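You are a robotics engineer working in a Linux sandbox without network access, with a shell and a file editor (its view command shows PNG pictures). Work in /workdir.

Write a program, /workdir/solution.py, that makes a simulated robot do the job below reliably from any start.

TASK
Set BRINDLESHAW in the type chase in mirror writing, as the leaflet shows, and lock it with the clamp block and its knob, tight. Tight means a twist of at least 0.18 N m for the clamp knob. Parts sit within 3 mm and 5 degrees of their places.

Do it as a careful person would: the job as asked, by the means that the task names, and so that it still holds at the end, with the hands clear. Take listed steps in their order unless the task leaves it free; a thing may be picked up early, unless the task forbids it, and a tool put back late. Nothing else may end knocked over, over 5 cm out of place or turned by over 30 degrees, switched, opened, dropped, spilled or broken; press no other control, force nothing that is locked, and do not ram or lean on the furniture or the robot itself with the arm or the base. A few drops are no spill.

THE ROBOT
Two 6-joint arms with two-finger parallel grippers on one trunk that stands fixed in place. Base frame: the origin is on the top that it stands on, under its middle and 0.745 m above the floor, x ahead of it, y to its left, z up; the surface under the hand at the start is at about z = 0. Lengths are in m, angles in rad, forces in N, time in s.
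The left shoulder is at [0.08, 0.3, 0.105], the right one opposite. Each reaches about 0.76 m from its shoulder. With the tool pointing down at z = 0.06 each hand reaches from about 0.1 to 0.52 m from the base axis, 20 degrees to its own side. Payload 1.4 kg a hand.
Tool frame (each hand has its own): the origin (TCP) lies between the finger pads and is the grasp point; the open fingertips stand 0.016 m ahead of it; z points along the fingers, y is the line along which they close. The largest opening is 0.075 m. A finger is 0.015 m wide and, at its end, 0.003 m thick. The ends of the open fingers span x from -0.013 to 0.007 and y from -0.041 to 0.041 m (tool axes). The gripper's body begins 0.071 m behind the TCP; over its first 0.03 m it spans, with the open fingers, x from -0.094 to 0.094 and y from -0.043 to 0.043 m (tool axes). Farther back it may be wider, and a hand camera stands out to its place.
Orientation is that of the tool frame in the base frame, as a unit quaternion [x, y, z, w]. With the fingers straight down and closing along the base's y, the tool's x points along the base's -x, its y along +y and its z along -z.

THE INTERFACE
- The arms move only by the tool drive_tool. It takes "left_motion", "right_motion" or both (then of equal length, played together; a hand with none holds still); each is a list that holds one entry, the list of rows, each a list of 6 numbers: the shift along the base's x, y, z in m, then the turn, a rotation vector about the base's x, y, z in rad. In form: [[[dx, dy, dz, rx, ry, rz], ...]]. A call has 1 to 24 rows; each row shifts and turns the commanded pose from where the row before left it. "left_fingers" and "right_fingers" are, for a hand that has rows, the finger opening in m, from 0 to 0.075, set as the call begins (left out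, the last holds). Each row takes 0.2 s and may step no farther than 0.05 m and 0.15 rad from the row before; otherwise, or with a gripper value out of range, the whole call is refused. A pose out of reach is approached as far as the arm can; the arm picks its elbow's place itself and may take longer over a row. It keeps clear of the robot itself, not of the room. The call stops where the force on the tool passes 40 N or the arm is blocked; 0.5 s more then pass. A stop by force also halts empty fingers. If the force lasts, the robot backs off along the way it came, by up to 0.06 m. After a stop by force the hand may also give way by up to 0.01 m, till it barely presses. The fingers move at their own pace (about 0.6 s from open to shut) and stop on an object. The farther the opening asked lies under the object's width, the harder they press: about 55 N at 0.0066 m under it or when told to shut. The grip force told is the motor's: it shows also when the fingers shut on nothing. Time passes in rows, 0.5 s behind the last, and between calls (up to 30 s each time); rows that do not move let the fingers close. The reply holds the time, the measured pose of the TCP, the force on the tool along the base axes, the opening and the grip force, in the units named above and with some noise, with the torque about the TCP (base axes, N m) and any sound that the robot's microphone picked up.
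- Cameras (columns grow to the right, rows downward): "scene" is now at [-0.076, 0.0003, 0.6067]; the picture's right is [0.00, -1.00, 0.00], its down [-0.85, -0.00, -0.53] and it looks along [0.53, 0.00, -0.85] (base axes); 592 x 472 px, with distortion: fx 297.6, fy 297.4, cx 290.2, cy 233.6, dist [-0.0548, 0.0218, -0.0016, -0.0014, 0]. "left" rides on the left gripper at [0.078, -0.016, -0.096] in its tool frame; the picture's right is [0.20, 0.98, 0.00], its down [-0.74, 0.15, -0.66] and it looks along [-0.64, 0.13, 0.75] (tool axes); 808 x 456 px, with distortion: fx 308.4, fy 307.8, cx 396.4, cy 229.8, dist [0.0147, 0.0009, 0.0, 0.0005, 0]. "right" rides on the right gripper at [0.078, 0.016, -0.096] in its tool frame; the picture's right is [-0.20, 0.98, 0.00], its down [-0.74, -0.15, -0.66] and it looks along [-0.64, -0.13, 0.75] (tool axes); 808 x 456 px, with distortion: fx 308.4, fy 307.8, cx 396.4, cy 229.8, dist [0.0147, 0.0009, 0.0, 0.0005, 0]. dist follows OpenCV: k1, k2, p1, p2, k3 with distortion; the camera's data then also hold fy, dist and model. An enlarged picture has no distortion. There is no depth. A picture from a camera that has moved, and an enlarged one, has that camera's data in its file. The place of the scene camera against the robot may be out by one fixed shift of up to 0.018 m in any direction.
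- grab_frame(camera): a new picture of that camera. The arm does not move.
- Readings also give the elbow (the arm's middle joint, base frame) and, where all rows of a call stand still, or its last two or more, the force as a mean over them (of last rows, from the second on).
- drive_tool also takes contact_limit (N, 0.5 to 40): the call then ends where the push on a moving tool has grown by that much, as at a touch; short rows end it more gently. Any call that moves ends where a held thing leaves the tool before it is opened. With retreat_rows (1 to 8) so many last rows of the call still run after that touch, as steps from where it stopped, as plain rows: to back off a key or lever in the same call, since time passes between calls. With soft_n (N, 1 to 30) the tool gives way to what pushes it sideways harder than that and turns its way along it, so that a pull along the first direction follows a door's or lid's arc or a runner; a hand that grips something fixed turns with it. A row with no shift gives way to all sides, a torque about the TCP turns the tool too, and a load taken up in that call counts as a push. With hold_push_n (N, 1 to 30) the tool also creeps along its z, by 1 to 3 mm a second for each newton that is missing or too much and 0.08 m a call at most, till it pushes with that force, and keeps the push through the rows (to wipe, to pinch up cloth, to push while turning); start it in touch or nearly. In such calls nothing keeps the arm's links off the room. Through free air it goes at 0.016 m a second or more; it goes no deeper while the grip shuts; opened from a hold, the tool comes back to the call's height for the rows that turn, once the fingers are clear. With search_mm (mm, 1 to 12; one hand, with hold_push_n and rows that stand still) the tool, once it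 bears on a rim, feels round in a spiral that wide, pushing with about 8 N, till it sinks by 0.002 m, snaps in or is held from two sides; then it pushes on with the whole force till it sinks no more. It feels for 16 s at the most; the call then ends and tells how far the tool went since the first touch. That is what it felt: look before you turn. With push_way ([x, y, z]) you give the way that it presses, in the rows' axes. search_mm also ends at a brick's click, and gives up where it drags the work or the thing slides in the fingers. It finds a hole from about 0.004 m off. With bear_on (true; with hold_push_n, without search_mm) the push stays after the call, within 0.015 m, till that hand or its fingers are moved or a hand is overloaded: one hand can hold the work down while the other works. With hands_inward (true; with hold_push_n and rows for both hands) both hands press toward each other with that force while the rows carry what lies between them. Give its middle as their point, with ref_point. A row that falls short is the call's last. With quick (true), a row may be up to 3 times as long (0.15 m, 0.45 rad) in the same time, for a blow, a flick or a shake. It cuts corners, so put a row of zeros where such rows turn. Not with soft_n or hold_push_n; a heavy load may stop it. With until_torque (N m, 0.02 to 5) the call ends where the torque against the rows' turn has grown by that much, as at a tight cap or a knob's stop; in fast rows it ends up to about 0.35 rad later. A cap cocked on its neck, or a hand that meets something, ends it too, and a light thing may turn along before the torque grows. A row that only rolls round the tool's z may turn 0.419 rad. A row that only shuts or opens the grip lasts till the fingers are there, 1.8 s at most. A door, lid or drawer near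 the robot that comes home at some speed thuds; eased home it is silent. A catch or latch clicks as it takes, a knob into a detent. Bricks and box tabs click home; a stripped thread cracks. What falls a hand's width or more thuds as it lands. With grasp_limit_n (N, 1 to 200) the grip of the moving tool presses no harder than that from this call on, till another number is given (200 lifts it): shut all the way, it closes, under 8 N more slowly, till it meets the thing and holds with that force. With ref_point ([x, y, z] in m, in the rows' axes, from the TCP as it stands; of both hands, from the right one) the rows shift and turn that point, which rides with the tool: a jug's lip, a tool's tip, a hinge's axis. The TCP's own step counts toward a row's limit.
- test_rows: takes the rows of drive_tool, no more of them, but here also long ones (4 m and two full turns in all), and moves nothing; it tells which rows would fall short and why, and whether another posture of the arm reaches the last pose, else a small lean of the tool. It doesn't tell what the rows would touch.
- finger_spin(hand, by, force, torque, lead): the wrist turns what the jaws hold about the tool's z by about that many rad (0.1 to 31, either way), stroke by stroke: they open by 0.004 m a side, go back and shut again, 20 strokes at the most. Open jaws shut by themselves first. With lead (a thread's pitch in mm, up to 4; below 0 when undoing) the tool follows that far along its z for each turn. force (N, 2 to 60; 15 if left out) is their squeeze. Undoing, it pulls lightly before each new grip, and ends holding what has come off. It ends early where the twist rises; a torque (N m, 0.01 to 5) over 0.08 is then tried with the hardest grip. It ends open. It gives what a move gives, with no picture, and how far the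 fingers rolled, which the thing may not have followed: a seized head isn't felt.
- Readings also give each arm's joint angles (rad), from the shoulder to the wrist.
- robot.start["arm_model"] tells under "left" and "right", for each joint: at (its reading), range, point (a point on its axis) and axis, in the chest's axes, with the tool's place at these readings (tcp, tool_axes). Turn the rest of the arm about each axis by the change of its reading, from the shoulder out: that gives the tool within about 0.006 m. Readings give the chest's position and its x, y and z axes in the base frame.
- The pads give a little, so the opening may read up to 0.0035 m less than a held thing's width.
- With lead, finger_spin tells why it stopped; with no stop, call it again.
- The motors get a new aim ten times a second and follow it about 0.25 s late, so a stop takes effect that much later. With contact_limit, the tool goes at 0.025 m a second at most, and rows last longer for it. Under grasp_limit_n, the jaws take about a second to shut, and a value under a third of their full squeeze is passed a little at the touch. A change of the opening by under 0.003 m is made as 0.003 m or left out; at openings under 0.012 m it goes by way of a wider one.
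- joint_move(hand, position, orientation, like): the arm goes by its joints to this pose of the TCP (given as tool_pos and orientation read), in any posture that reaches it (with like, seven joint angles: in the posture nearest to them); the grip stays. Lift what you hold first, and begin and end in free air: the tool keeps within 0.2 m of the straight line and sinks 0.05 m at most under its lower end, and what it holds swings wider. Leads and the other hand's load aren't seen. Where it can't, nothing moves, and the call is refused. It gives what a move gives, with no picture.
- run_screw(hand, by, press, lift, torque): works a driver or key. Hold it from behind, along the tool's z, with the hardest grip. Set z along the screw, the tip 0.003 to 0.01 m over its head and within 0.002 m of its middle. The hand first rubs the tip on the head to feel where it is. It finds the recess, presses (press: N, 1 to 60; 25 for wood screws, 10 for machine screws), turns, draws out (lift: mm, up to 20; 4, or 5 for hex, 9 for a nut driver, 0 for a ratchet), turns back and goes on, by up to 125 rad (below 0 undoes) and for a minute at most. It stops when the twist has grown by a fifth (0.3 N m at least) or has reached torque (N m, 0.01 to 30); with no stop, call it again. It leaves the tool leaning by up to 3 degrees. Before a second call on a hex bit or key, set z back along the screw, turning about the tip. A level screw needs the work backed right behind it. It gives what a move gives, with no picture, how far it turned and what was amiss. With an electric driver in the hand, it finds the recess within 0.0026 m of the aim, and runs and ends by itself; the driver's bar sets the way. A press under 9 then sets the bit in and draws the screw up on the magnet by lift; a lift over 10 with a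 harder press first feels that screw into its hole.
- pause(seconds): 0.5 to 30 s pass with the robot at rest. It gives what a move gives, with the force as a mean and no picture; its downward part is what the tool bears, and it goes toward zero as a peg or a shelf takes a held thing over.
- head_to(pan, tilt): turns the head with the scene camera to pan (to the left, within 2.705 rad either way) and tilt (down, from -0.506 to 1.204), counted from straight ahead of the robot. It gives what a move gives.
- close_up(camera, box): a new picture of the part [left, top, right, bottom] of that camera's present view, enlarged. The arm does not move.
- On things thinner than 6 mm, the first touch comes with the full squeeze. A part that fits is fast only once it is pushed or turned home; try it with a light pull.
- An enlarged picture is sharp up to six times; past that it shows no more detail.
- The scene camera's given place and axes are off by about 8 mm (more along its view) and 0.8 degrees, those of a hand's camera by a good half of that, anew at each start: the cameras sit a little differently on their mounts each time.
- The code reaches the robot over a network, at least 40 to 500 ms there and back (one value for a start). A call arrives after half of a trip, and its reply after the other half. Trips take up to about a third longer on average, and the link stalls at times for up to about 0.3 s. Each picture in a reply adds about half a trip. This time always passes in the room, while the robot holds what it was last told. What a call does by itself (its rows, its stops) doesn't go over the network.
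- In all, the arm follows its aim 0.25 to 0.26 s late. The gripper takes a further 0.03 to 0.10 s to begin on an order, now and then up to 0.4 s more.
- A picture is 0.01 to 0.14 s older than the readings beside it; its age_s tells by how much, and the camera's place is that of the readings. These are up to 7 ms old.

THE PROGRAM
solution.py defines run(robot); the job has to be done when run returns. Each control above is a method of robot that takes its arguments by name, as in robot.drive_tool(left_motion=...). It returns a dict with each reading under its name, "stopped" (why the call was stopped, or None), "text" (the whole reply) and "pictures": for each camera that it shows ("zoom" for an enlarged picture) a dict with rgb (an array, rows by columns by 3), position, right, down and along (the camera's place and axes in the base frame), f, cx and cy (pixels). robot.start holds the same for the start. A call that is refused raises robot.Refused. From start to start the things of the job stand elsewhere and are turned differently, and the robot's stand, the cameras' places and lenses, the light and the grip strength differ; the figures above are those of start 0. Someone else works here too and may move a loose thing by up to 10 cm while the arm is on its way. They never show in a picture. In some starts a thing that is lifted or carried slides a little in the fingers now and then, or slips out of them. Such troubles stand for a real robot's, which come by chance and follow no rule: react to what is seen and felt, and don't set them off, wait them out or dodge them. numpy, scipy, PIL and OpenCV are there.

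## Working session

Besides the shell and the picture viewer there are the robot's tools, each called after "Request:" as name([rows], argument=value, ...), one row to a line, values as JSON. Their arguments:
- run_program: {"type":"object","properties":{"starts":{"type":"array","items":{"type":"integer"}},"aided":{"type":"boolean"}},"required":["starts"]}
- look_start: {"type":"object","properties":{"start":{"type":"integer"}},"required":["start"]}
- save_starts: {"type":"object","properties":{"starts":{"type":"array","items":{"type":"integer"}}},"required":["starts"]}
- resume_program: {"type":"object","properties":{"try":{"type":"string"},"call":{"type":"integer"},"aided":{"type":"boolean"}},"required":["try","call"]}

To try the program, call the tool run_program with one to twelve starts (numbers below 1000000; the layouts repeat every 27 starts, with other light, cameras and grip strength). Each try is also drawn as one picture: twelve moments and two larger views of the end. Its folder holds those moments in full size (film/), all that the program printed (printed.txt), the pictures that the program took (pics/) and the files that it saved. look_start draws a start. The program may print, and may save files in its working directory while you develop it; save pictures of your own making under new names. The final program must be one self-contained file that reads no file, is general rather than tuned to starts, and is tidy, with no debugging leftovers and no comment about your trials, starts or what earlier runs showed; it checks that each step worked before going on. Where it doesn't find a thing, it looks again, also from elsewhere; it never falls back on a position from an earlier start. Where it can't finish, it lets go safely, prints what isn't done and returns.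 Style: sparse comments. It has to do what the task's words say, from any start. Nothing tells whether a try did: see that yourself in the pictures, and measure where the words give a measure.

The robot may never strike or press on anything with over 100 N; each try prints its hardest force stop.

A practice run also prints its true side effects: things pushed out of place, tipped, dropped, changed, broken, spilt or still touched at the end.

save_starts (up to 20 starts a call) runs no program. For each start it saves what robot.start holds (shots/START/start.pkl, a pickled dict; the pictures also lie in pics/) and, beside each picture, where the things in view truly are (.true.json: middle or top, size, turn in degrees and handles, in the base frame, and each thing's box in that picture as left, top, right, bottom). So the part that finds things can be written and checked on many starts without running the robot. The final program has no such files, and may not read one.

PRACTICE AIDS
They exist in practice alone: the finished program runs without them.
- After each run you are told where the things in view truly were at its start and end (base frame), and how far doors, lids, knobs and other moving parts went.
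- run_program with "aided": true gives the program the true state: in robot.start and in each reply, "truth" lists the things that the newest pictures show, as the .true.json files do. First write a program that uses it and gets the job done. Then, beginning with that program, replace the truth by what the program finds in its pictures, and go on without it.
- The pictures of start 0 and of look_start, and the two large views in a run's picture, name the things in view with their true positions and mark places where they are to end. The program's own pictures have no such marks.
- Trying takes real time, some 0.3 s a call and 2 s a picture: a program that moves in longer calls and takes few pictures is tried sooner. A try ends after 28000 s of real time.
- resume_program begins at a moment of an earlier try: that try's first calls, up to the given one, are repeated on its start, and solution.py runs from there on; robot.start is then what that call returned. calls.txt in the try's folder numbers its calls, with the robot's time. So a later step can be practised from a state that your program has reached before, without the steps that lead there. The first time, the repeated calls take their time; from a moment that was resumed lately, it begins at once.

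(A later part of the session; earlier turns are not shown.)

```bash
cd /workdir; cat src/models.py src/find.py
```

```text
# Part frames: origin under the middle, x along the line of type (away from the stud), z up.
MM = 0.001
DEPTH, SHOULDER, FACE = 21.0 * MM, 21.2 * MM, 23.6 * MM
WIDTH = {c: w * MM for c, w in dict(B=13.7, R=14.4, I=9.6, N=15.8, D=15.3, L=12.7, E=13.2, S=14.2, H=15.0,
                                    A=17.5, W=21.0, T=15.0, C=16.2).items()}
GLYPHS = {
    "B": "0,83 -18,78 -34,67 -43,52 -45,30 -42,21 -33,6 -47,-8 -53,-26 -53,-39 -44,-62 -31,-75 -16,-81 -4,-83 53,-83"
         " 53,83|-22,-18 -10,-10 27,-9 27,-57 -8,-57 -19,-51 -27,-36|-16,48 -4,57 27,57 27,17 -4,17 -15,25 -19,38",
    "R": "57,83 -6,83 -24,75 -39,62 -49,40 -49,26 -46,14 -34,-4 -16,-16 -57,-83 -27,-83 11,-19 31,-19 31,-83 57,-83"
         "|-18,47 -5,57 31,57 31,7 0,7 -14,13 -23,30",
    "I": "-33,83 -33,57 -13,57 -13,-57 -33,-57 -33,-83 33,-83 33,-57 13,-57 13,57 33,57 33,83",
    "N": "-63,83 -63,-83 -43,-83 37,30 37,-83 63,-83 63,83 43,83 -37,-30 -37,83",
    "D": "-20,73 -36,61 -47,47 -58,24 -61,0 -58,-24 -47,-47 -36,-61 -20,-73 -2,-81 16,-83 61,-83 61,83 16,83 -2,81"
         "|35,57 35,-57 6,-56 -10,-49 -26,-33 -35,-8 -35,8 -26,33 -10,49 6,56",
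    "L": "48,83 22,83 22,-57 -48,-57 -48,-83 48,-83",
    "E": "-51,83 -51,57 25,57 25,16 -36,16 -36,-10 25,-10 25,-57 -51,-57 -51,-83 51,-83 51,83",
    "S": "0,83 -16,81 -32,74 -53,56 -35,37 -18,52 0,57 18,52 28,40 28,30 17,17 -16,11 -33,3 -45,-6 -52,-19 -56,-36"
         " -52,-51 -42,-66 -31,-75 -16,-81 0,-83 16,-81 32,-74 53,-56 35,-37 18,-52 0,-57 -18,-52 -28,-40 -28,-30"
         " -17,-17 16,-11 33,-3 45,6 52,19 56,36 52,51 42,66 31,75 16,81",
    "H": "-59,83 -59,-83 -33,-83 -33,-13 33,-13 33,-83 59,-83 59,83 33,83 33,13 -33,13 -33,83",
    "A": "-14,83 -72,-83 -45,-83 -30,-41 30,-41 45,-83 72,-83 14,83|0,44 21,-15 -21,-15",
    "W": "90,83 63,83 38,-26 8,76 -8,76 -38,-26 -63,83 -90,83 -51,-83 -28,-83 0,11 28,-83 51,-83",
    "T": "-59,83 -59,57 -13,57 -13,-83 13,-83 13,57 59,57 59,83",
    "C": "-10,83 -36,78 -67,57 -53,36 -25,54 -9,57 9,53 22,44 34,29 40,10 40,-10 34,-29 22,-44 9,-53 -9,-57 -25,-54"
         " -53,-36 -67,-57 -36,-78 -10,-83 17,-78 41,-62 58,-41 66,-14 66,14 58,41 41,62 17,78",
}
CHASE_END, CHASE_SIDE, FLOOR = 124.5 * MM, 34.9 * MM, 12.4 * MM
WALL_TOP, WALL_OUT, WALL_IN, BEVEL, CHANNEL_END = 22.4 * MM, 23.07 * MM, 10.95 * MM, 1.2 * MM, 113.42 * MM
STUD_X, STUD_TOP, STUD_R = -97.5 * MM, 39.75 * MM, 3.0 * MM
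BLOCK, HOLE_X, HOLE_R = np.array([60.0, 21.0, 20.7]) * MM, -15.05 * MM, 3.65 * MM
KNOB_R, KNOB_ROOT, KNOB_BORE, KNOB_TEETH = 14.5 * MM, 13.45 * MM, 3.43 * MM, 24
KNOB_NECK, KNOB_H, PITCH = 6.0 * MM, 18.0 * MM, 1.0 * MM

ANY, DARKER, WARMER = (0, 0, 0), (-0.33, -0.34, -0.33), (0.8, 0, -0.6)
OFF_BLUE, OFF_RED, OFF_BRASS = (0.3, 0, -1.1), (-0.8, 0.4, 0), (-0.6, -0.2, 0.8)


def clockwise(xy):
    xy = np.asarray(xy, float)
    return xy if (xy[:, 0] * np.roll(xy[:, 1], -1) - xy[:, 1] * np.roll(xy[:, 0], -1)).sum() < 0 else xy[::-1]


def loop(xy, z, step, change, trim=0.0008):
    p = np.column_stack([xy, np.full(len(xy), z)])
    return np.vstack([edge(a, b, step, change, min(trim, 0.3 * np.linalg.norm(b - a)))
                      for a, b in zip(p, np.roll(p, -1, 0))])


def oblong(a, b):
    return np.array([(a, b), (a, -b), (-a, -b), (-a, b)])


def ring(x, radius, n):
    a = -2 * math.pi * np.arange(n) / n
    return np.column_stack([x + radius * np.cos(a), radius * np.sin(a)])


def faces_eye(e, eye):
    return (eye[1] - e[:, 1]) * e[:, 3] - (eye[0] - e[:, 0]) * e[:, 4] > 0


def box_edges(size, eye, step, outline, crease):
    """Edges of a box on the origin: outline(face) and crease(face, neighbour) give their colour change."""
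    half, middle, out = np.asarray(size) / 2, np.array([0, 0, size[2] / 2]), []
    faces = [(k, s) for k in range(3) for s in (1, -1)]
    shown = {(k, s): s * (eye[k] - middle[k]) - half[k] > 0.04 * np.linalg.norm(eye) for k, s in faces}
    for k, s in (f for f in faces if shown[f]):
        for j, u in (f for f in faces if f[0] != k):
            change = crease((k, s), (j, u)) if shown[j, u] else outline((k, s))
            if change is not None:
                way = np.cross(u * np.eye(3)[j], s * np.eye(3)[k])
                centre = middle + (s * np.eye(3)[k] + u * np.eye(3)[j]) * half
                out.append(edge(centre - way * half, centre + way * half, step, change))
    return np.vstack(out) if out else np.zeros((0, 9))


@lru_cache(None)
def glyph(letter):
    parts = [np.array([p.split(",") for p in part.split()], float) * 0.1 * MM for part in GLYPHS[letter].split("|")]
    return [clockwise(p)[::-1 if k else 1] for k, p in enumerate(parts)]


@lru_cache(None)
def glyph_ink(letter):
    ink = np.zeros((260, 260), np.uint8)
    cv2.fillPoly(ink, [np.rint((p / MM * 10 + 130) * 8).astype(np.int32) for p in glyph(letter)], 1, shift=3)
    return ink


@lru_cache(None)
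def glyph_rim(letter):
    return np.vstack([loop(p, FACE, 1.8 * MM, DARKER, 0.5 * MM) for p in glyph(letter)])


def letter_edges(letter, eye):
    size = (WIDTH[letter], DEPTH, SHOULDER)
    body = box_edges(size, eye, 1.8 * MM, lambda f: WARMER if f == (2, 1) else OFF_BRASS,
                     lambda f, g: WARMER if f == (2, 1) else None)
    if eye[2] < FACE + 0.2 * np.linalg.norm(eye):
        return body
    rim = glyph_rim(letter).copy()
    rim[faces_eye(rim, eye), 2] = SHOULDER
    e = np.vstack([rim, body])
    # Keep the samples whose outer side is not covered by the raised letter.
    p = e[:, :3] + 0.35 * MM * np.column_stack([-e[:, 4], e[:, 3], np.zeros(len(e))])
    free = np.ones(len(e), bool)
    for z in np.linspace(SHOULDER, FACE, 4):
        q = p + (eye - p) * ((z - p[:, 2]) / (eye[2] - p[:, 2]))[:, None]
        j = np.clip(np.rint(q[:, :2] / MM * 10 + 130).astype(int), 0, 259)
        free &= glyph_ink(letter)[j[:, 1], j[:, 0]] == 0
    return e[free]


def block_edges(eye):
    e = box_edges(BLOCK, eye, 2.5 * MM, lambda f: OFF_RED, lambda f, g: ANY if f > g else None)
    if min(eye[2], BLOCK[2] - eye[2]) > 0:
        return e
    above = eye[2] > 0
    return np.vstack([e, loop(ring(HOLE_X, HOLE_R, 20)[::-1 if above else 1], BLOCK[2] * above, 1, (-1, 0, 0))])


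def post_edges(x, radius, low, high, eye, step):
    way = np.array([eye[0] - x, eye[1], 0]) / (math.hypot(eye[0] - x, eye[1]) + 1e-9)
    side = np.array([-way[1], way[0], 0]) * radius
    a, b = np.array([x, 0, low]), np.array([x, 0, high])
    return np.vstack([edge(b + side, a + side, step, DARKER), edge(a - side, b - side, step, DARKER)])


def knob_edges(eye):
    star = ring(0, 1.0, 2 * KNOB_TEETH) * np.tile([KNOB_R, KNOB_ROOT], KNOB_TEETH)[:, None]
    top, foot = loop(star, KNOB_H, 1, DARKER), loop(star, KNOB_NECK, 1, DARKER)
    toward = eye[:2] / (np.linalg.norm(eye[:2]) + 1e-9)
    foot = foot[faces_eye(foot, eye) & (foot[:, :2] @ toward > 0.6 * KNOB_R)]
    return np.vstack([top, foot, loop(ring(0, KNOB_BORE, 20)[::-1], KNOB_H, 1, DARKER)])


def stud_edges(eye, low=FLOOR):
    return np.vstack([post_edges(STUD_X, STUD_R * 0.95, low + MM, STUD_TOP - MM, eye, 1.5 * MM),
                      loop(ring(STUD_X, 2 * MM, 10), STUD_TOP, 1, ANY)])


@lru_cache(None)
def chase_rims():
    def rim(a, b, z, change, inward=False):
        c = oblong(a, b)[::-1 if inward else 1]
        return np.vstack([edge((*p, z), (*q, z), 1.6 * MM if p[0] == q[0] else 5 * MM, change)
                          for p, q in zip(c, np.roll(c, -1, 0))])
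    base = rim(CHASE_END, CHASE_SIDE, FLOOR, OFF_BLUE)
    return (base[np.abs(base[:, 1]) > WALL_OUT + MM], rim(CHASE_END, WALL_OUT, WALL_TOP, OFF_BLUE),
            rim(CHANNEL_END + BEVEL, WALL_IN + BEVEL, WALL_TOP, ANY, True),
            rim(CHANNEL_END, WALL_IN, WALL_TOP - BEVEL, DARKER, True))


def chase_edges(eye):
    base, wall, upper, lower = chase_rims()
    walls = [(np.eye(4), (-CHASE_END, -WALL_OUT - MM, FLOOR), (CHASE_END, WALL_OUT + MM, WALL_TOP))]
    bevel = np.column_stack([-lower[:, 4], lower[:, 3], np.ones(len(lower))])
    return np.vstack([base[~shadowed(base[:, :3], eye, walls)], wall, upper,
                      lower[((eye - lower[:, :3]) * bevel).sum(1) > 0], stud_edges(eye)])


def card_edges(eye):
    corners = apply(CARD_FACE, np.array([(-0.5, 0, 0), (-0.5, 0, 1), (0.5, 0, 1), (0.5, 0, 0)]) * (CARD_WIDTH, 0, CARD_SLANT))
    return np.vstack([edge(a, b, 0.01, DARKER) for a, b in zip(corners, np.roll(corners, -1, 0))])


def edges_of(name, eye):
    if name in WIDTH:
        return letter_edges(name, eye)
    return {"block": block_edges, "knob": knob_edges, "chase": chase_edges, "card": card_edges}[name](eye)


# A finger in the tool frame, y counted outward from its pad.
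TIP, PAD_FRONT, PAD_BACK, BACK_SLOPE = 15.5 * MM, 5.3 * MM, -5.1 * MM, 0.84
FINGER_HULLS = np.array([
    [(6.5, -0.3, 15.8), (6.5, 3.2, 15), (-5.3, -0.3, 15.6), (-5.3, 3.2, 15), (6.5, 0, -8), (6.5, 7.3, -8),
     (-25, 0, -8), (-25, 8, -8)],
    [(6.5, 0, -8), (6.5, 7.3, -8), (-25, 0, -8), (-25, 8, -8), (7, 0, -64), (7, 26, -56), (-62, 0, -52),
     (-62, 30, -56)]]) * MM


def nominal_lens(hand):
    s = SIDE[hand]
    along, right = np.array([-0.6432, 0.1332 * s, 0.7540]), np.array([0.2026 * s, 0.9793, 0])
    u, _, v = np.linalg.svd(np.column_stack([right, np.cross(along, right), along]))
    return pose((0.0783, -0.0162 * s, -0.0961), u @ v)


def finger_edges(opening):
    lines = (((6.4, 3.17, 12.5), (6.4, 5.9, -2.7), 1.1), ((-4.3, 0.03, 15.3), (4.5, 0.03, 15.5), 1.5),
             ((-21.3, 0.03, -4.0), (-6.7, 0.03, 13.2), 2.2), ((6.4, 1.2, 14.65), (6.4, 2.8, 14.65), 0.5))
    return np.vstack([edge(*[np.array((x * MM, s * (opening / 2 + y * MM), z * MM)) for x, y, z in (a, b)],
                           step * MM, ANY, 0) for a, b, step in lines for s in (1, -1)])


def finger_mask(view, tool, opening):
    mask = np.zeros((view.h, view.w), np.float32)
    shapes = [hull * (1, s, 1) + (0, s * opening / 2, 0) for hull in FINGER_HULLS for s in (1, -1)]
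    shapes.append(np.array([(x, y, z) for x in (-0.09, 0.012) for y in (-0.06, 0.06) for z in (-0.056, -0.08)]))
    for shape in shapes:
        cv2.fillConvexPoly(mask, cv2.convexHull(np.rint(view.project(apply(tool, shape))).astype(np.int32)), 1.0)
    return cv2.dilate(mask, np.ones((5, 5)))


class Ground:
    """A picture laid flat on one level of the room."""

    def __init__(self, view, z, step, middle=(0.1, 0.0), half=0.76, slant=2.6):
        self.step, self.low = step, np.asarray(middle[:2]) - half
        s = np.arange(int(2 * half / step) + 1) * step
        x, y = np.meshgrid(self.low[0] + s, self.low[1] + s)
        shrink = step * view.f[0] / max(view.eye[2, 3], 0.05)
        self.rgb, self.seen = view.colours(np.stack([x, y, np.full_like(x, z)], -1), 0.3 * shrink)
        self.seen &= np.hypot(x - view.eye[0, 3], y - view.eye[1, 3]) < slant * view.eye[2, 3]

    def tint(self, weights):
        return self.rgb @ np.float32(weights) / (self.rgb.sum(2) + 40)

    def usual(self, feature):
        return np.median(feature[self.seen]) if self.seen.any() else 0.0

    def peaks(self, feature, inner, outer, turns, least):
        """Poses at which a feature (0 to 1) fills an oblong and is missing from a larger one around it."""
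        s = np.arange(-int(math.hypot(*outer) / self.step) - 1, int(math.hypot(*outer) / self.step) + 2) * self.step
        x, y = np.meshgrid(s, s)
        feature = np.float32(np.where(self.seen, np.clip(feature, 0, 1), 0.25))
        best, turn = np.full(feature.shape, -1, np.float32), np.zeros(feature.shape)
        for a in np.arange(turns) * math.pi / turns:
            u, v = np.abs(x * math.cos(a) + y * math.sin(a)), np.abs(y * math.cos(a) - x * math.sin(a))
            core, gap, whole = (np.clip(np.minimum(p - u, q - v) / self.step + 0.5, 0, 1)
                                for p, q in (inner, np.add(inner, outer) / 2, outer))
            kernel = core / core.sum() - (whole - gap) / (whole - gap).sum()
            score = cv2.filter2D(feature, -1, np.float32(kernel))
            turn[score > best] = a
            best = np.maximum(best, score)
        found = []
        while len(found) < 3 and best.max() > least:
            i, j = np.unravel_index(best.argmax(), best.shape)
            found.append((float(best[i, j]), pose((*(self.low + self.step * np.array([j, i])), 0), (0, 0, turn[i, j]))))
            cv2.circle(best, (int(j), int(i)), len(s) // 2, -1, -1)
        return found


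def spot_block(view):
    g = Ground(view, 0.015, 3 * MM)
    return g.peaks((g.tint((1, -2, 1)) - 0.06) / 0.07, (0.031, 0.013), (0.047, 0.031), 24, 0.45)


def spot_knob(view):
    g = Ground(view, KNOB_H, 2.5 * MM)
    around = cv2.morphologyEx(np.where(g.seen, g.rgb.max(2), 255), cv2.MORPH_OPEN, np.ones((19, 19)))
    light = np.log((g.rgb.min(2) + 10) / (np.maximum(around, g.usual(g.rgb.min(2))) + 10))
    return g.peaks((light - 0.15) / 0.3, (0.011, 0.011), (0.027, 0.027), 4, 0.65)


def spot_chase(view):
    g = Ground(view, 0.02, 4 * MM)
    blue = g.tint((-1, 0, 1))
    return g.peaks((blue - g.usual(blue) - 0.008) / 0.028, (0.124, 0.033), (0.15, 0.058), 45, 0.4)


def spot_card(view):
    light = cv2.morphologyEx(view.rgb.min(2), cv2.MORPH_CLOSE, np.ones((15, 15)))
    white = max(np.percentile(light[view.hidden < 0.5], 97), 140)
    light = np.clip((light / white - 0.68) / 0.14, 0, 1) * (1 - view.hidden) + 0.4 * view.hidden
    rim = np.array([(u, 0, v) for u in np.linspace(-1, 1, 9) for v in np.linspace(-1, 1, 7) if max(abs(u), abs(v)) == 1])
    half = np.array([CARD_WIDTH, 0, CARD_SLANT]) / 2
    rng = np.random.default_rng(0)
    bearing, far = rng.uniform(-math.pi, math.pi, 20000), rng.uniform(0.35, 0.85, 20000)
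    tries = np.column_stack([far * np.cos(bearing), far * np.sin(bearing), bearing + rng.uniform(-2.4, -0.7, 20000)])
    for margin in (0.03, 0.02, 0.015, 0.01, 0.007, 0.005):
        p = apply(CARD_FACE, np.vstack([rim * (half - margin), rim * (half + margin)]) + (0, 0, half[2]))
        xy = (p[:, 0] + 1j * p[:, 1]) * np.exp(1j * tries[:, 2:]) + tries[:, :1] + 1j * tries[:, 1:2]
        uv = view.project(np.stack([xy.real, xy.imag, np.broadcast_to(p[:, 2], xy.shape)], -1))
        value = np.where(view.inside(uv), view.sample(uv, light), 0.4)
        score = value[:, :len(rim)].mean(1) - value[:, len(rim):].mean(1)
        best = tries[np.argsort(-score)[:40]]
        tries = np.repeat(best, 60, 0) + rng.standard_normal((2400, 3)) * margin * np.array([0.6, 0.6, 3])
    return [(score.max(), pose((*best[0, :2], 0), (0, 0, best[0, 2])))] if score.max() > 0.3 else []


def spot_warm(view):
    """Middles and sizes of the patches of wood or brass, the largest first."""
    g = Ground(view, 0.015, 3 * MM)
    warm = g.tint((1, 0, -1))
    mask = g.seen & (warm > min(g.usual(warm), 0.05) + 0.09) & (g.tint((1, -2, 1)) < 0.07) & (g.rgb.max(2) > 70)
    _, _, stats, _ = cv2.connectedComponentsWithStats(cv2.morphologyEx(np.uint8(mask), cv2.MORPH_CLOSE, np.ones((7, 7))))
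    return [(np.r_[g.low + g.step * (box[:2] + box[2:4] / 2), 0.015], g.step * box[2:4].max() / 2)
            for box in sorted(stats[1:], key=lambda box: -box[4]) if box[4] >= 12]


@lru_cache(None)
def type_patterns():
    x, y = np.meshgrid(np.arange(-14.0, 15), np.arange(-14.0, 15))
    names, inks, masks = [], [], []
    for letter in GLYPHS:
        ink = cv2.GaussianBlur(np.float32(glyph_ink(letter)), (0, 0), 7)
        for a in np.radians(np.arange(0, 360, 7.5)):
            u, v = x * math.cos(a) + y * math.sin(a), y * math.cos(a) - x * math.sin(a)
            mask = (np.abs(u) < WIDTH[letter] / MM / 2 - 0.3) & (np.abs(v) < DEPTH / MM / 2 - 0.7)
            shape = cv2.remap(ink, np.float32(10 * u + 130), np.float32(10 * v + 130), cv2.INTER_LINEAR)
            shape = (shape - shape[mask].mean()) * mask
            names.append((letter, a))
            inks.append(shape.ravel() / np.linalg.norm(shape))
            masks.append(mask.ravel())
    return names, np.float32(inks).T, np.float32(masks).T


def read_type(view, z, middle, half):
    """The letters that stand face up on the level z around a point: (score, letter, pose), the surest first."""
    g = Ground(view, z + FACE, MM, middle, half + 0.02, 1.5)
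    red, blue = np.sqrt(g.rgb[..., 0] + 10), np.sqrt(g.rgb[..., 2] + 10)
    ink = cv2.morphologyEx(blue, cv2.MORPH_TOPHAT, cv2.getStructuringElement(cv2.MORPH_ELLIPSE, (7, 7))) * g.seen
    dense = cv2.GaussianBlur(ink, (0, 0), 4.5)
    dense[:20], dense[-20:], dense[:, :20], dense[:, -20:] = 0, 0, 0, 0
    tops = np.argwhere((dense == cv2.dilate(dense, np.ones((13, 13)))) & (dense > 1.15))
    names, inks, masks = type_patterns()
    found = []
    for i, j in sorted(tops, key=lambda p: -dense[tuple(p)])[:14]:
        score = 1.0
        for image in (ink, red - 11):
            cuts = np.lib.stride_tricks.sliding_window_view(image[i - 19:i + 20, j - 19:j + 20], (29, 29)).reshape(121, -1)
            energy = np.maximum(cuts ** 2 @ masks - (cuts @ masks) ** 2 / masks.sum(0), 0)
            match = np.maximum(cuts @ inks, 1e-3)
            score = score * match / np.sqrt(energy + 100) * (match / match.max()) ** 0.3
        k, n = np.unravel_index(score.argmax(), score.shape)
        i, j = i + k // 11 - 5, j + k % 11 - 5
        if g.seen[i - 14:i + 15, j - 14:j + 15].ravel()[masks[:, n] > 0].mean() > 0.9:
            found.append((score[k, n], names[n][0], pose((*(g.low + MM * np.array([j, i])), z), (0, 0, names[n][1]))))
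    return sorted(found, key=lambda f: -f[0])
```

```bash
cd /workdir; cat src/world.py src/sight.py
```

```text
class Trouble(Exception):
    pass


def standing(shift, turn):
    return np.array([shift, shift, 0.3 * MM, 0.004, 0.004, turn])


def lift(z):
    return pose((0, 0, z))


def yaw_of(t):
    return math.atan2(t[1, 0], t[0, 0])


class World:
    """One Gaussian belief over the errors of the arms and the head and the poses of the things."""
    NOISE = np.diag([0.25 * MM] * 3 + [0.003] * 3) ** 2

    def __init__(self):
        self.value, self.slot, self.cov = {}, {}, np.zeros((0, 0))

    def __getitem__(self, name):
        return self.value[name]

    def __contains__(self, name):
        return name in self.value

    def things(self):
        return {name: t for name, t in self.value.items() if isinstance(name, str)}

    def put(self, name, value, spread):
        if name not in self.slot:
            self.slot[name] = slice(len(self.cov), len(self.cov) + 6)
            self.cov = np.pad(self.cov, (0, 6))
        s = self.slot[name]
        self.cov[s], self.cov[:, s] = 0, 0
        self.cov[s, s] = np.diag(spread) ** 2
        self.value[name] = value

    def loosen(self, name, spread, keep=1.0):
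        s = self.slot[name]
        self.cov[s] *= keep
        self.cov[:, s] *= keep
        self.cov[s, s] += np.diag(spread) ** 2

    def forget(self, name):
        self.value.pop(name, None)

    def seen_from(self, camera, t, name=None):
        """How the pose in which a camera sees a thing at t depends on the belief, and its covariance."""
        h = np.zeros((6, len(self.cov)))
        if name:
            h[:, self.slot[name]] = np.eye(6)
        for key, (speeds, spins) in camera.errors(t[:3, 3]).items():
            h[:, self.slot[key]] = -np.hstack([speeds @ t[:3, :3], spins @ t[:3, :3]]).T
        return h, h @ self.cov @ h.T + self.NOISE

    def surprise(self, camera, name, fit):
        _, s = self.seen_from(camera, self[name], name)
        d = difference(self[name], fit.pose, np.zeros(3))
        return d @ np.linalg.solve(np.eye(6) + fit.info @ s, fit.info @ d)

    def observe(self, camera, name, fit):
        h, s = self.seen_from(camera, self[name], name)
        after = np.linalg.inv(np.linalg.inv(s) + fit.info)
        gain = self.cov @ h.T @ np.linalg.inv(s)
        step = gain @ after @ (fit.info @ difference(self[name], fit.pose, np.zeros(3)) + fit.pull)
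        self.cov -= gain @ (s - after) @ gain.T
        for key, value in self.value.items():
            part = step[self.slot[key]]
            self.value[key] = value + part if value.ndim == 1 else shifted(value, part, np.zeros(3))


class Camera:
    def __init__(self, robot, world, name):
        self.robot, self.world, self.name = robot, world, name
        self.whole = View(robot.start["pictures"][name], self)

    def picture(self, at=None, size=0.0):
        """The whole picture, or a close-up that reaches at least size around a point of the room."""
        if at is None:
            return self.robot.grab_frame(camera=self.name)["pictures"][self.name]
        v = self.whole
        depth = max(apply(inv(self.eye), at)[2], 0.05)
        half = np.clip(size * v.f[0] / depth, v.h / 12, v.h / 2 - 1) * np.array([v.w / v.h, 1])
        middle = np.clip(v.project(at), half, (v.w, v.h) - half)
        box = [int(side) for side in np.r_[middle - half, middle + half]]
        return self.robot.close_up(camera=self.name, box=box)["pictures"]["zoom"]


class Head(Camera):
    def __init__(self, robot, world):
        super().__init__(robot, world, "scene")
        self.told = None
        world.put(("head", "shift"), np.zeros(6), [0.008] * 3 + [0.002] * 3)
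        world.put(("head", "mount"), np.zeros(6), [0.006, 0.006, 0.012, 0.014, 0.014, 0.014])

    @property
    def eye(self):
        shift, mount = self.world["head", "shift"], self.world["head", "mount"]
        return pose(shift[:3], shift[3:]) @ self.told @ pose(mount[:3], mount[3:])

    def errors(self, point):
        def free(t):
            axes = t[:3, :3].T
            return np.vstack([axes, np.cross(axes, point - t[:3, 3])]), np.vstack([0 * axes, axes])
        return {("head", "shift"): free(np.eye(4)), ("head", "mount"): free(self.eye)}

    def turn(self, pan):
        self.robot.head_to(pan=pan, tilt=1.05)
        self.robot.pause(seconds=0.5)
        self.world.loosen(("head", "mount"), [0.001] * 3 + [0.003] * 3)

    def view(self, at=None, size=0.0):
        pic = self.picture(at, size)
        u, _, v = np.linalg.svd(np.column_stack([pic["right"], pic["down"], pic["along"]]))
        self.told = pose(pic["position"], u @ v)
        return View(pic, self)


class Arm(Camera):
    """Moves one arm through joint space, allowing for the offsets and the friction of its joints."""
    OFFSET = np.radians([[-0.5, 0.5, 0.5, 2.0, 1.0, 0.0], [1.2, 1.0, 1.2, 2.0, 2.0, 3.0]])
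    PLAY = np.array([0.003, 0.002, 0.0025, 0.004, 0.004, 0.004])
    BAND = np.array([0.0046, 0.0092, 0.009, 0.007, 0.0068, 0.0077])

    def __init__(self, robot, world, hand):
        super().__init__(robot, world, hand)
        world.put((hand, "offset"), *self.OFFSET.copy())
        world.put((hand, "play"), np.zeros(6), self.PLAY)
        self.q = np.delete(robot.start[hand + "_joint angles"], 2)
        self.read(robot.start)
        self.aim, self.aim_known = self.q.copy(), False
        self.band, self.sag = self.BAND.copy(), np.zeros(6)
        self.lens, self.calibrated = nominal_lens(hand), False
        self.holds, self.in_hand = None, None

    def read(self, reply):
        h = self.name
        q = inverse(h, pose(reply[h + "_tool_pos"], Rotation.from_quat(reply[h + "_orientation"]).as_matrix()))
        told = np.delete(reply[h + "_joint angles"], 2)
        if np.abs(q - told).max() > 0.02:
            q = told
        moved = np.linalg.norm(q - self.q)
        keep = 0.85 * math.exp(-moved)
        self.world.value[h, "play"] *= keep
        self.world.loosen((h, "play"), self.PLAY * math.sqrt(1 - keep ** 2), keep)
        self.world.loosen((h, "offset"), self.PLAY * 0.15 * math.sqrt(moved))
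        self.q, self.opening, self.squeeze = q, reply[h + "_gripper_width"], reply[h + "_grip_force"]
        self.force, self.twist = np.array(reply[h + "_force"]), reply[h + "_ft_torque"][2]

    @property
    def error(self):
        return self.world[self.name, "offset"] + self.world[self.name, "play"]

    @property
    def tool(self):
        return forward(self.name, self.q + self.error)

    @property
    def eye(self):
        return self.tool @ self.lens

    def errors(self, point):
        s, frames = SIDE[self.name], chain(self.name, self.q + self.error)[:6]
        local = ((0, 0, -s), (0, 1, 0), (0, 1, 0), (0, 1, 0), (-s, 0, 0), (0, 0, -s))
        axes = np.array([f[:3, :3] @ axis for f, axis in zip(frames, local)])
        moves = np.cross(axes, point - np.array([f[:3, 3] for f in frames])), axes
        return {(self.name, "offset"): moves, (self.name, "play"): moves}

    def solids(self, q=None, opening=None):
        q = self.q if q is None else q
        return arm_solids(self.name, q + self.error, round(self.opening if opening is None else opening, 3))

    def joints(self, t):
        return inverse(self.name, t) - self.error

    def drive(self, aims, fingers=None, **options):
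        """Plays joint aims as rows, splitting those that are too long. Tells why it stopped, if it did."""
        rows, ends, last, before = [], [], self.aim, forward(self.name, self.aim)
        for aim in np.clip(aims, Q_LOW + 0.015, Q_HIGH - 0.015):
            goal = forward(self.name, aim)
            n = int(max(np.linalg.norm(goal[:3, 3] - before[:3, 3]) / 0.035,
                        np.linalg.norm(rotvec(goal[:3, :3] @ before[:3, :3].T)) / 0.13)) + 1
            for q in np.linspace(last, aim, n + 1)[1:]:
                t = forward(self.name, q)
                rows.append(np.r_[t[:3, 3] - before[:3, 3], rotvec(t[:3, :3] @ before[:3, :3].T)].tolist())
                ends.append(q)
                before = t
            last = aim
        if fingers is not None:
            options[self.name + "_fingers"] = float(fingers)
        for k in range(0, len(rows), 24):
            reply = self.robot.drive_tool(**{self.name + "_motion": [rows[k:k + 24]]}, **options)
            self.read(reply)
            self.aim = ends[k:k + 24][-1]
            stop = reply["stopped"] or next((key for key in reply if "out of reach" in key), None)
            if not stop and np.abs(self.aim - self.q).max() > 0.12:
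                stop = "the arm did not follow"
            if stop:
                note("STOPPED", stop, (self.aim - self.q) * 1e3)
                self.aim, self.aim_known = self.q.copy(), False
                return stop
        return None

    def reset_aim(self):
        """Rows are relative; in free air this ties them to a known pose again."""
        if not self.aim_known:
            aim = np.clip(self.q, Q_LOW + 0.03, Q_HIGH - 0.03)
            t = forward(self.name, aim)
            try:
                self.read(self.robot.joint_move(hand=self.name, position=t[:3, 3].tolist(), like=np.insert(aim, 2, 0).tolist(),
                                                orientation=Rotation.from_matrix(t[:3, :3]).as_quat().tolist()))
                self.aim, self.aim_known = aim, True
                note("reset aim", (self.q - aim) * 1e3)
            except self.robot.Refused as e:
                note("RESET REFUSED", str(e))

    def move(self, aims, **options):
        stop = self.drive(aims, **options)
        if stop:
            raise Trouble(stop)

    def lead(self, way):
        return self.sag + np.sign(way) * self.band

    def straight(self, t, pace=0.005):
        """Joint aims for a straight way from where the tool is to t, each leading its joint by the friction."""
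        here = self.tool
        turn = rotvec(t[:3, :3] @ here[:3, :3].T)
        n = int(max(np.linalg.norm(t[:3, 3] - here[:3, 3]) / pace, np.linalg.norm(turn) / (8 * pace))) + 1
        qs = [self.joints(pose(here[:3, 3] + s * (t[:3, 3] - here[:3, 3]), rot(s * turn) @ here[:3, :3]))
              for s in np.arange(1, n + 1) / n]
        way = (qs[-1] - self.q) * (np.abs(qs[-1] - self.q) > 0.003)
        return [q + self.lead(way) for q in qs + qs[-1:]]

    def along(self, poses):
        """Joint aims through a series of tool poses."""
        qs = np.array([self.joints(t) for t in poses])
        ways = np.gradient(qs, axis=0)
        aims = qs + self.sag + self.band * np.tanh(ways / 0.002)
        return [*aims, aims[-1]]

    def line(self, t, pace=0.005, **options):
        self.move(self.straight(t, pace), **options)

    def settle(self, t, tolerance=0.6 * MM, tries=4):
        """Brings the tool down to rest at t, each joint always arriving from the same side."""
        goal = self.joints(t)
        way = goal - self.joints(lift(0.012) @ t)
        way[[0, 4, 5]] = 0.02, 0.03, 0.03
        way = np.sign(way) * np.maximum(np.abs(way), 0.02)
        for _ in range(tries):
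            goal = self.joints(t)
            back = goal - way + self.lead(-way)
            self.move([back, back] + [goal - s * way + self.lead(way) for s in (0.75, 0.5, 0.25, 0, 0)])
            late = np.clip(goal - self.q, -0.008, 0.008)
            self.sag += 0.3 * late
            self.band = np.clip(self.band + 0.1 * np.sign(way) * late, 0.5 * self.BAND, 1.6 * self.BAND)
            miss = (self.tool - t)[:3, 3]
            note("settle", miss * 1e3, late * 1e3)
            if np.linalg.norm(miss[:2]) < tolerance:
                break

    def relax(self):
        self.move([self.q + self.sag] * 2)

    def grip(self, opening, rows=4, **options):
        return self.drive([self.aim] * rows, fingers=opening, **options)

    def view(self, at=None, size=0.0):
        view = View(self.picture(at, size), self)
        view.hidden = finger_mask(view, self.tool, self.opening)
        return view

    def calibrate(self):
        """Finds where the camera sits on the hand from the fingertips in its picture."""
        view = View(self.picture(apply(self.tool, (0, 0, 0.008)), 0.033), self)
        cov = np.diag([0.005] * 3 + [0.012] * 3) ** 2
        fit = track([view], lambda eye: finger_edges(self.opening), self.tool, cov, self.lens[:3, 3], 70)
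        note("lens", fit.support, difference(self.tool, fit.pose, np.zeros(3)) * U)
        if fit.support > 0.7:
            self.lens, self.calibrated = inv(fit.pose) @ self.eye, True


HALF_TURN = pose(r=(0, 0, math.pi))
TRAY_FLOOR = 4 * MM
SYMMETRIC = "IHSN"
SPOTTERS = {"chase": (spot_chase, 0.13), "block": (spot_block, 0.06), "knob": (spot_knob, 0.045)}
SPOT_ERROR = {"chase": (0.012, 0.005, 0.05), "card": (0.015, 0.015, 0.04), "block": (0.005, 0.004, 0.1),
              "knob": (0.004, 0.004, 0.08)}
# Places that are lighter on a part than on the same part turned by half a turn.
LIGHT_MARKS = {"block": np.column_stack([ring(-HOLE_X, 1.5 * MM, 6), np.full(6, BLOCK[2])]),
               "chase": np.vstack([np.linspace((STUD_X, 0, 0.026), (STUD_X, 0, 0.038), 12),
                                   np.linspace((-0.03, -0.029, FLOOR), (0.03, -0.029, FLOOR), 12)])}


def apart(a, b):
    return np.linalg.norm(a[:2, 3] - b[:2, 3])


class Sight:
    """Finds and follows the things in the pictures of all three cameras."""

    def __init__(self, robot):
        self.robot, self.world = robot, World()
        self.head = Head(robot, self.world)
        self.arms = [Arm(robot, self.world, hand) for hand in SIDE]
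        self.row, self.facing, self.clutter = {}, {}, []

    def look(self, camera, at=None, size=0.0, card=True):
        view = camera.view(at, size)
        solids = MAST + [s for arm in self.arms for s in arm.solids()[:5 if arm is camera else None]]
        view.hide(grown(solids, 0.012) + (card_solids(self.world["card"]) if card and "card" in self.world else []))
        return view

    def covers(self, camera, name):
        """The solids that may cover a thing."""
        w, solids = self.world, []
        if "chase" in w and name != "card":
            solids += [s for part, t in self.row.items() if part != name for s in solids_of(part, w["chase"] @ t)]
            solids += solids_of("chase", w["chase"])[1:] if name != "chase" else []
        if camera in self.arms and camera.holds not in (None, name):
            solids += solids_of(camera.holds, camera.tool @ camera.in_hand)
        return grown(solids, 0.5 * MM)

    def fit(self, views, name, t, cov, pivot=(0, 0, 0)):
        anchor = self.world["chase"] if name == "chase" and name in self.world else t
        covers = [(inv(anchor) @ frame, low, high) for frame, low, high in self.covers(views[0].camera, name)]

        def model(eye):
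            e = edges_of(name, eye)
            return e[~shadowed(e[:, :3] + (eye - e[:, :3]) * 0.004, eye, covers)]
        fit = track(views, model, t, cov, pivot, 60)
        show(name, views, model, fit.pose)
        return fit

    def take_in(self, view, name, fit):
        w, camera = self.world, view.camera
        if name == "card":
            fit = fit._replace(info=np.linalg.solve(np.eye(6) + 100 * fit.info @ w.NOISE, fit.info), pull=np.zeros(6))
        if name == "knob" and name in w:
            w.value[name] = w[name] @ pose(r=(0, 0, yaw_of(inv(w[name]) @ fit.pose)))
            w.loosen(name, [0, 0, 0, 0, 0, 0.1])
        if name not in w or w.surprise(camera, name, fit) > 40:
            note("NEW" if name not in w else f"MOVED {w.surprise(camera, name, fit):.0f}", name)
            level = TRAY_FLOOR * (self.wood_around(view, fit.pose, 0.022) > 0.5 and name in WIDTH)
            w.put(name, pose((*fit.pose[:2, 3], level), (0, 0, yaw_of(fit.pose))), standing(0.05, 0.3))
        w.observe(camera, name, fit)
        self.facing[name] = yaw_of(w[name])
        check(camera, name, w)

    def follow(self, name, views):
        """Refines a thing's pose, if the views show it about where it is believed to be."""
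        w, camera = self.world, views[0].camera
        fit = self.fit(views, name, w[name], 2 * w.seen_from(camera, w[name], name)[1])
        note("follow", name, round(fit.support, 2), fit.count, difference(w[name], fit.pose, np.zeros(3)) * U)
        if fit.support < 0.6 or fit.count < 30:
            return False
        self.take_in(views[0], name, fit)
        return True

    def verify(self, name, t, views):
        """The fit of a thing that was spotted at t, or None if its edges are not there."""
        camera = views[0].camera
        cov = self.world.seen_from(camera, t)[1]
        along, across, turn = SPOT_ERROR.get(name, (0.001, 0.001, 0.06))
        ray = apply(inv(t), camera.eye[:3, 3])
        ray = np.r_[ray / ray[2], 0, 0, 0]
        cov = np.diag([along ** 2, across ** 2, 1e-7, cov[3, 3], cov[4, 4], turn ** 2]) + cov[2, 2] * np.outer(ray, ray)
        if name == "chase" and self.row and math.cos(yaw_of(t) - self.facing[name]) < 0:
            t, cov = t @ HALF_TURN, cov * np.outer(*[(-1, -1, 1, -1, -1, 1)] * 2)
        fit = self.fit(views, name, t, cov)
        if name in LIGHT_MARKS and fit.support > 0.4 and not (name == "chase" and self.row):
            contrast = self.mark_contrast(views, name, fit.pose)
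            note("contrast", round(float(contrast), 2))
            if abs(contrast) < 0.2:
                return None
            if contrast < 0:
                fit = self.fit(views, name, fit.pose @ HALF_TURN, np.diag(np.diag(cov)) / 4)
        note("verify", camera.name, name, round(fit.support, 2), fit.count, difference(t, fit.pose, np.zeros(3)) * U)
        return fit if fit.support > 0.6 and fit.count >= 30 else None

    def confirm(self, name, t, views):
        fit = self.verify(name, t, views)
        if fit:
            self.take_in(views[0], name, fit)
        return bool(fit)

    @staticmethod
    def mark_contrast(views, name, t):
        """Above zero if a part lies the way round that t has it."""
        points = np.array([apply(t, LIGHT_MARKS[name]), apply(t @ HALF_TURN, LIGHT_MARKS[name])])
        for view in views:
            rgb, seen = view.colours(points)
            if seen.all(0).sum() >= 6:
                light = np.log(rgb[:, seen.all(0), 0] + 20)
                return (light[0] - light[1]).mean()
        return 0.0

    @staticmethod
    def wood_around(view, t, radius):
        rgb, seen = view.colours(apply(t, np.column_stack([ring(0, radius, 36), np.zeros(36)]))[None])
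        return ((rgb[..., 0] > 1.45 * rgb[..., 2]) & seen).sum() / max(seen.sum(), 1)

    def read_letters(self, view, middle, half, wanted):
        w, eye, fits = self.world, view.eye, {}
        found = [f for f in read_type(view, TRAY_FLOOR, middle, half) if f[0] > 0.42]
        turns = [np.exp(1j * yaw_of(t)) for score, letter, t in found if score > 0.6 and letter not in SYMMETRIC + "C"]
        for score, letter, t in found:
            if letter in fits or letter not in wanted or letter in self.row:
                continue
            if score < 0.7 and (letter in w and apart(w[letter], t) > 0.05
                                or any(apart(t, u) < 0.015 for other, u in w.things().items() if other != letter)):
                continue
            if letter in SYMMETRIC:
                if letter not in self.facing and not turns:
                    continue
                if math.cos(yaw_of(t) - self.facing.get(letter, np.angle(sum(turns)))) < 0:
                    t = t @ HALF_TURN
            fit = self.verify(letter, t, [view])
            if fit:
                fits[letter] = fit
        for letter, fit in fits.items():
            self.take_in(view, letter, fit._replace(pose=view.eye @ inv(eye) @ fit.pose))
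        return set(fits)

    def scan(self, camera, wanted):
        """Looks for things all over a camera's view and tells which of them it saw."""
        view, seen = self.look(camera, card="card" not in wanted), set()
        if "card" in wanted:
            if camera is self.head and any(self.confirm("card", t, [view]) for _, t in spot_card(view)):
                seen.add("card")
            if "card" in self.world:
                view.hide(card_solids(self.world["card"]))
        for name, (spot, size) in SPOTTERS.items():
            if name in wanted and any(self.confirm(name, t, [self.look(camera, t[:3, 3], size), view])
                                      for _, t in spot(view)[:2]):
                seen.add(name)
        if wanted & set(WIDTH):
            for middle, half in spot_warm(view)[:3]:
                seen |= self.read_letters(self.look(camera, middle, half + 0.015), middle, half, wanted - seen)
        return seen

    def sight_held(self, arm, view):
        """Refines where the held part sits in the hand; False if it is not seen there."""
        name, t = arm.holds, arm.tool @ arm.in_hand
        for scale in (1, 3):
            spread = np.array([0.8 * MM * scale, 0.5 * MM, 0.8 * MM * scale, 0.01, 0.03 * scale, 0.01])
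            if name == "knob":
                spread[[1, 3, 5]] = spread[0], spread[4], 0.1
            elif abs(arm.in_hand[1, 1]) < 0.5:
                spread = spread[[1, 0, 2, 4, 3, 5]]
            fit = self.fit([view], name, t, np.diag(spread) ** 2, (0, 0, 0.017))
            note("held", name, round(fit.support, 2), fit.count, difference(t, fit.pose, np.zeros(3)) * U)
            if fit.support > 0.55 and fit.count >= 20:
                arm.in_hand = inv(arm.tool) @ fit.pose
                return True
        return False
```

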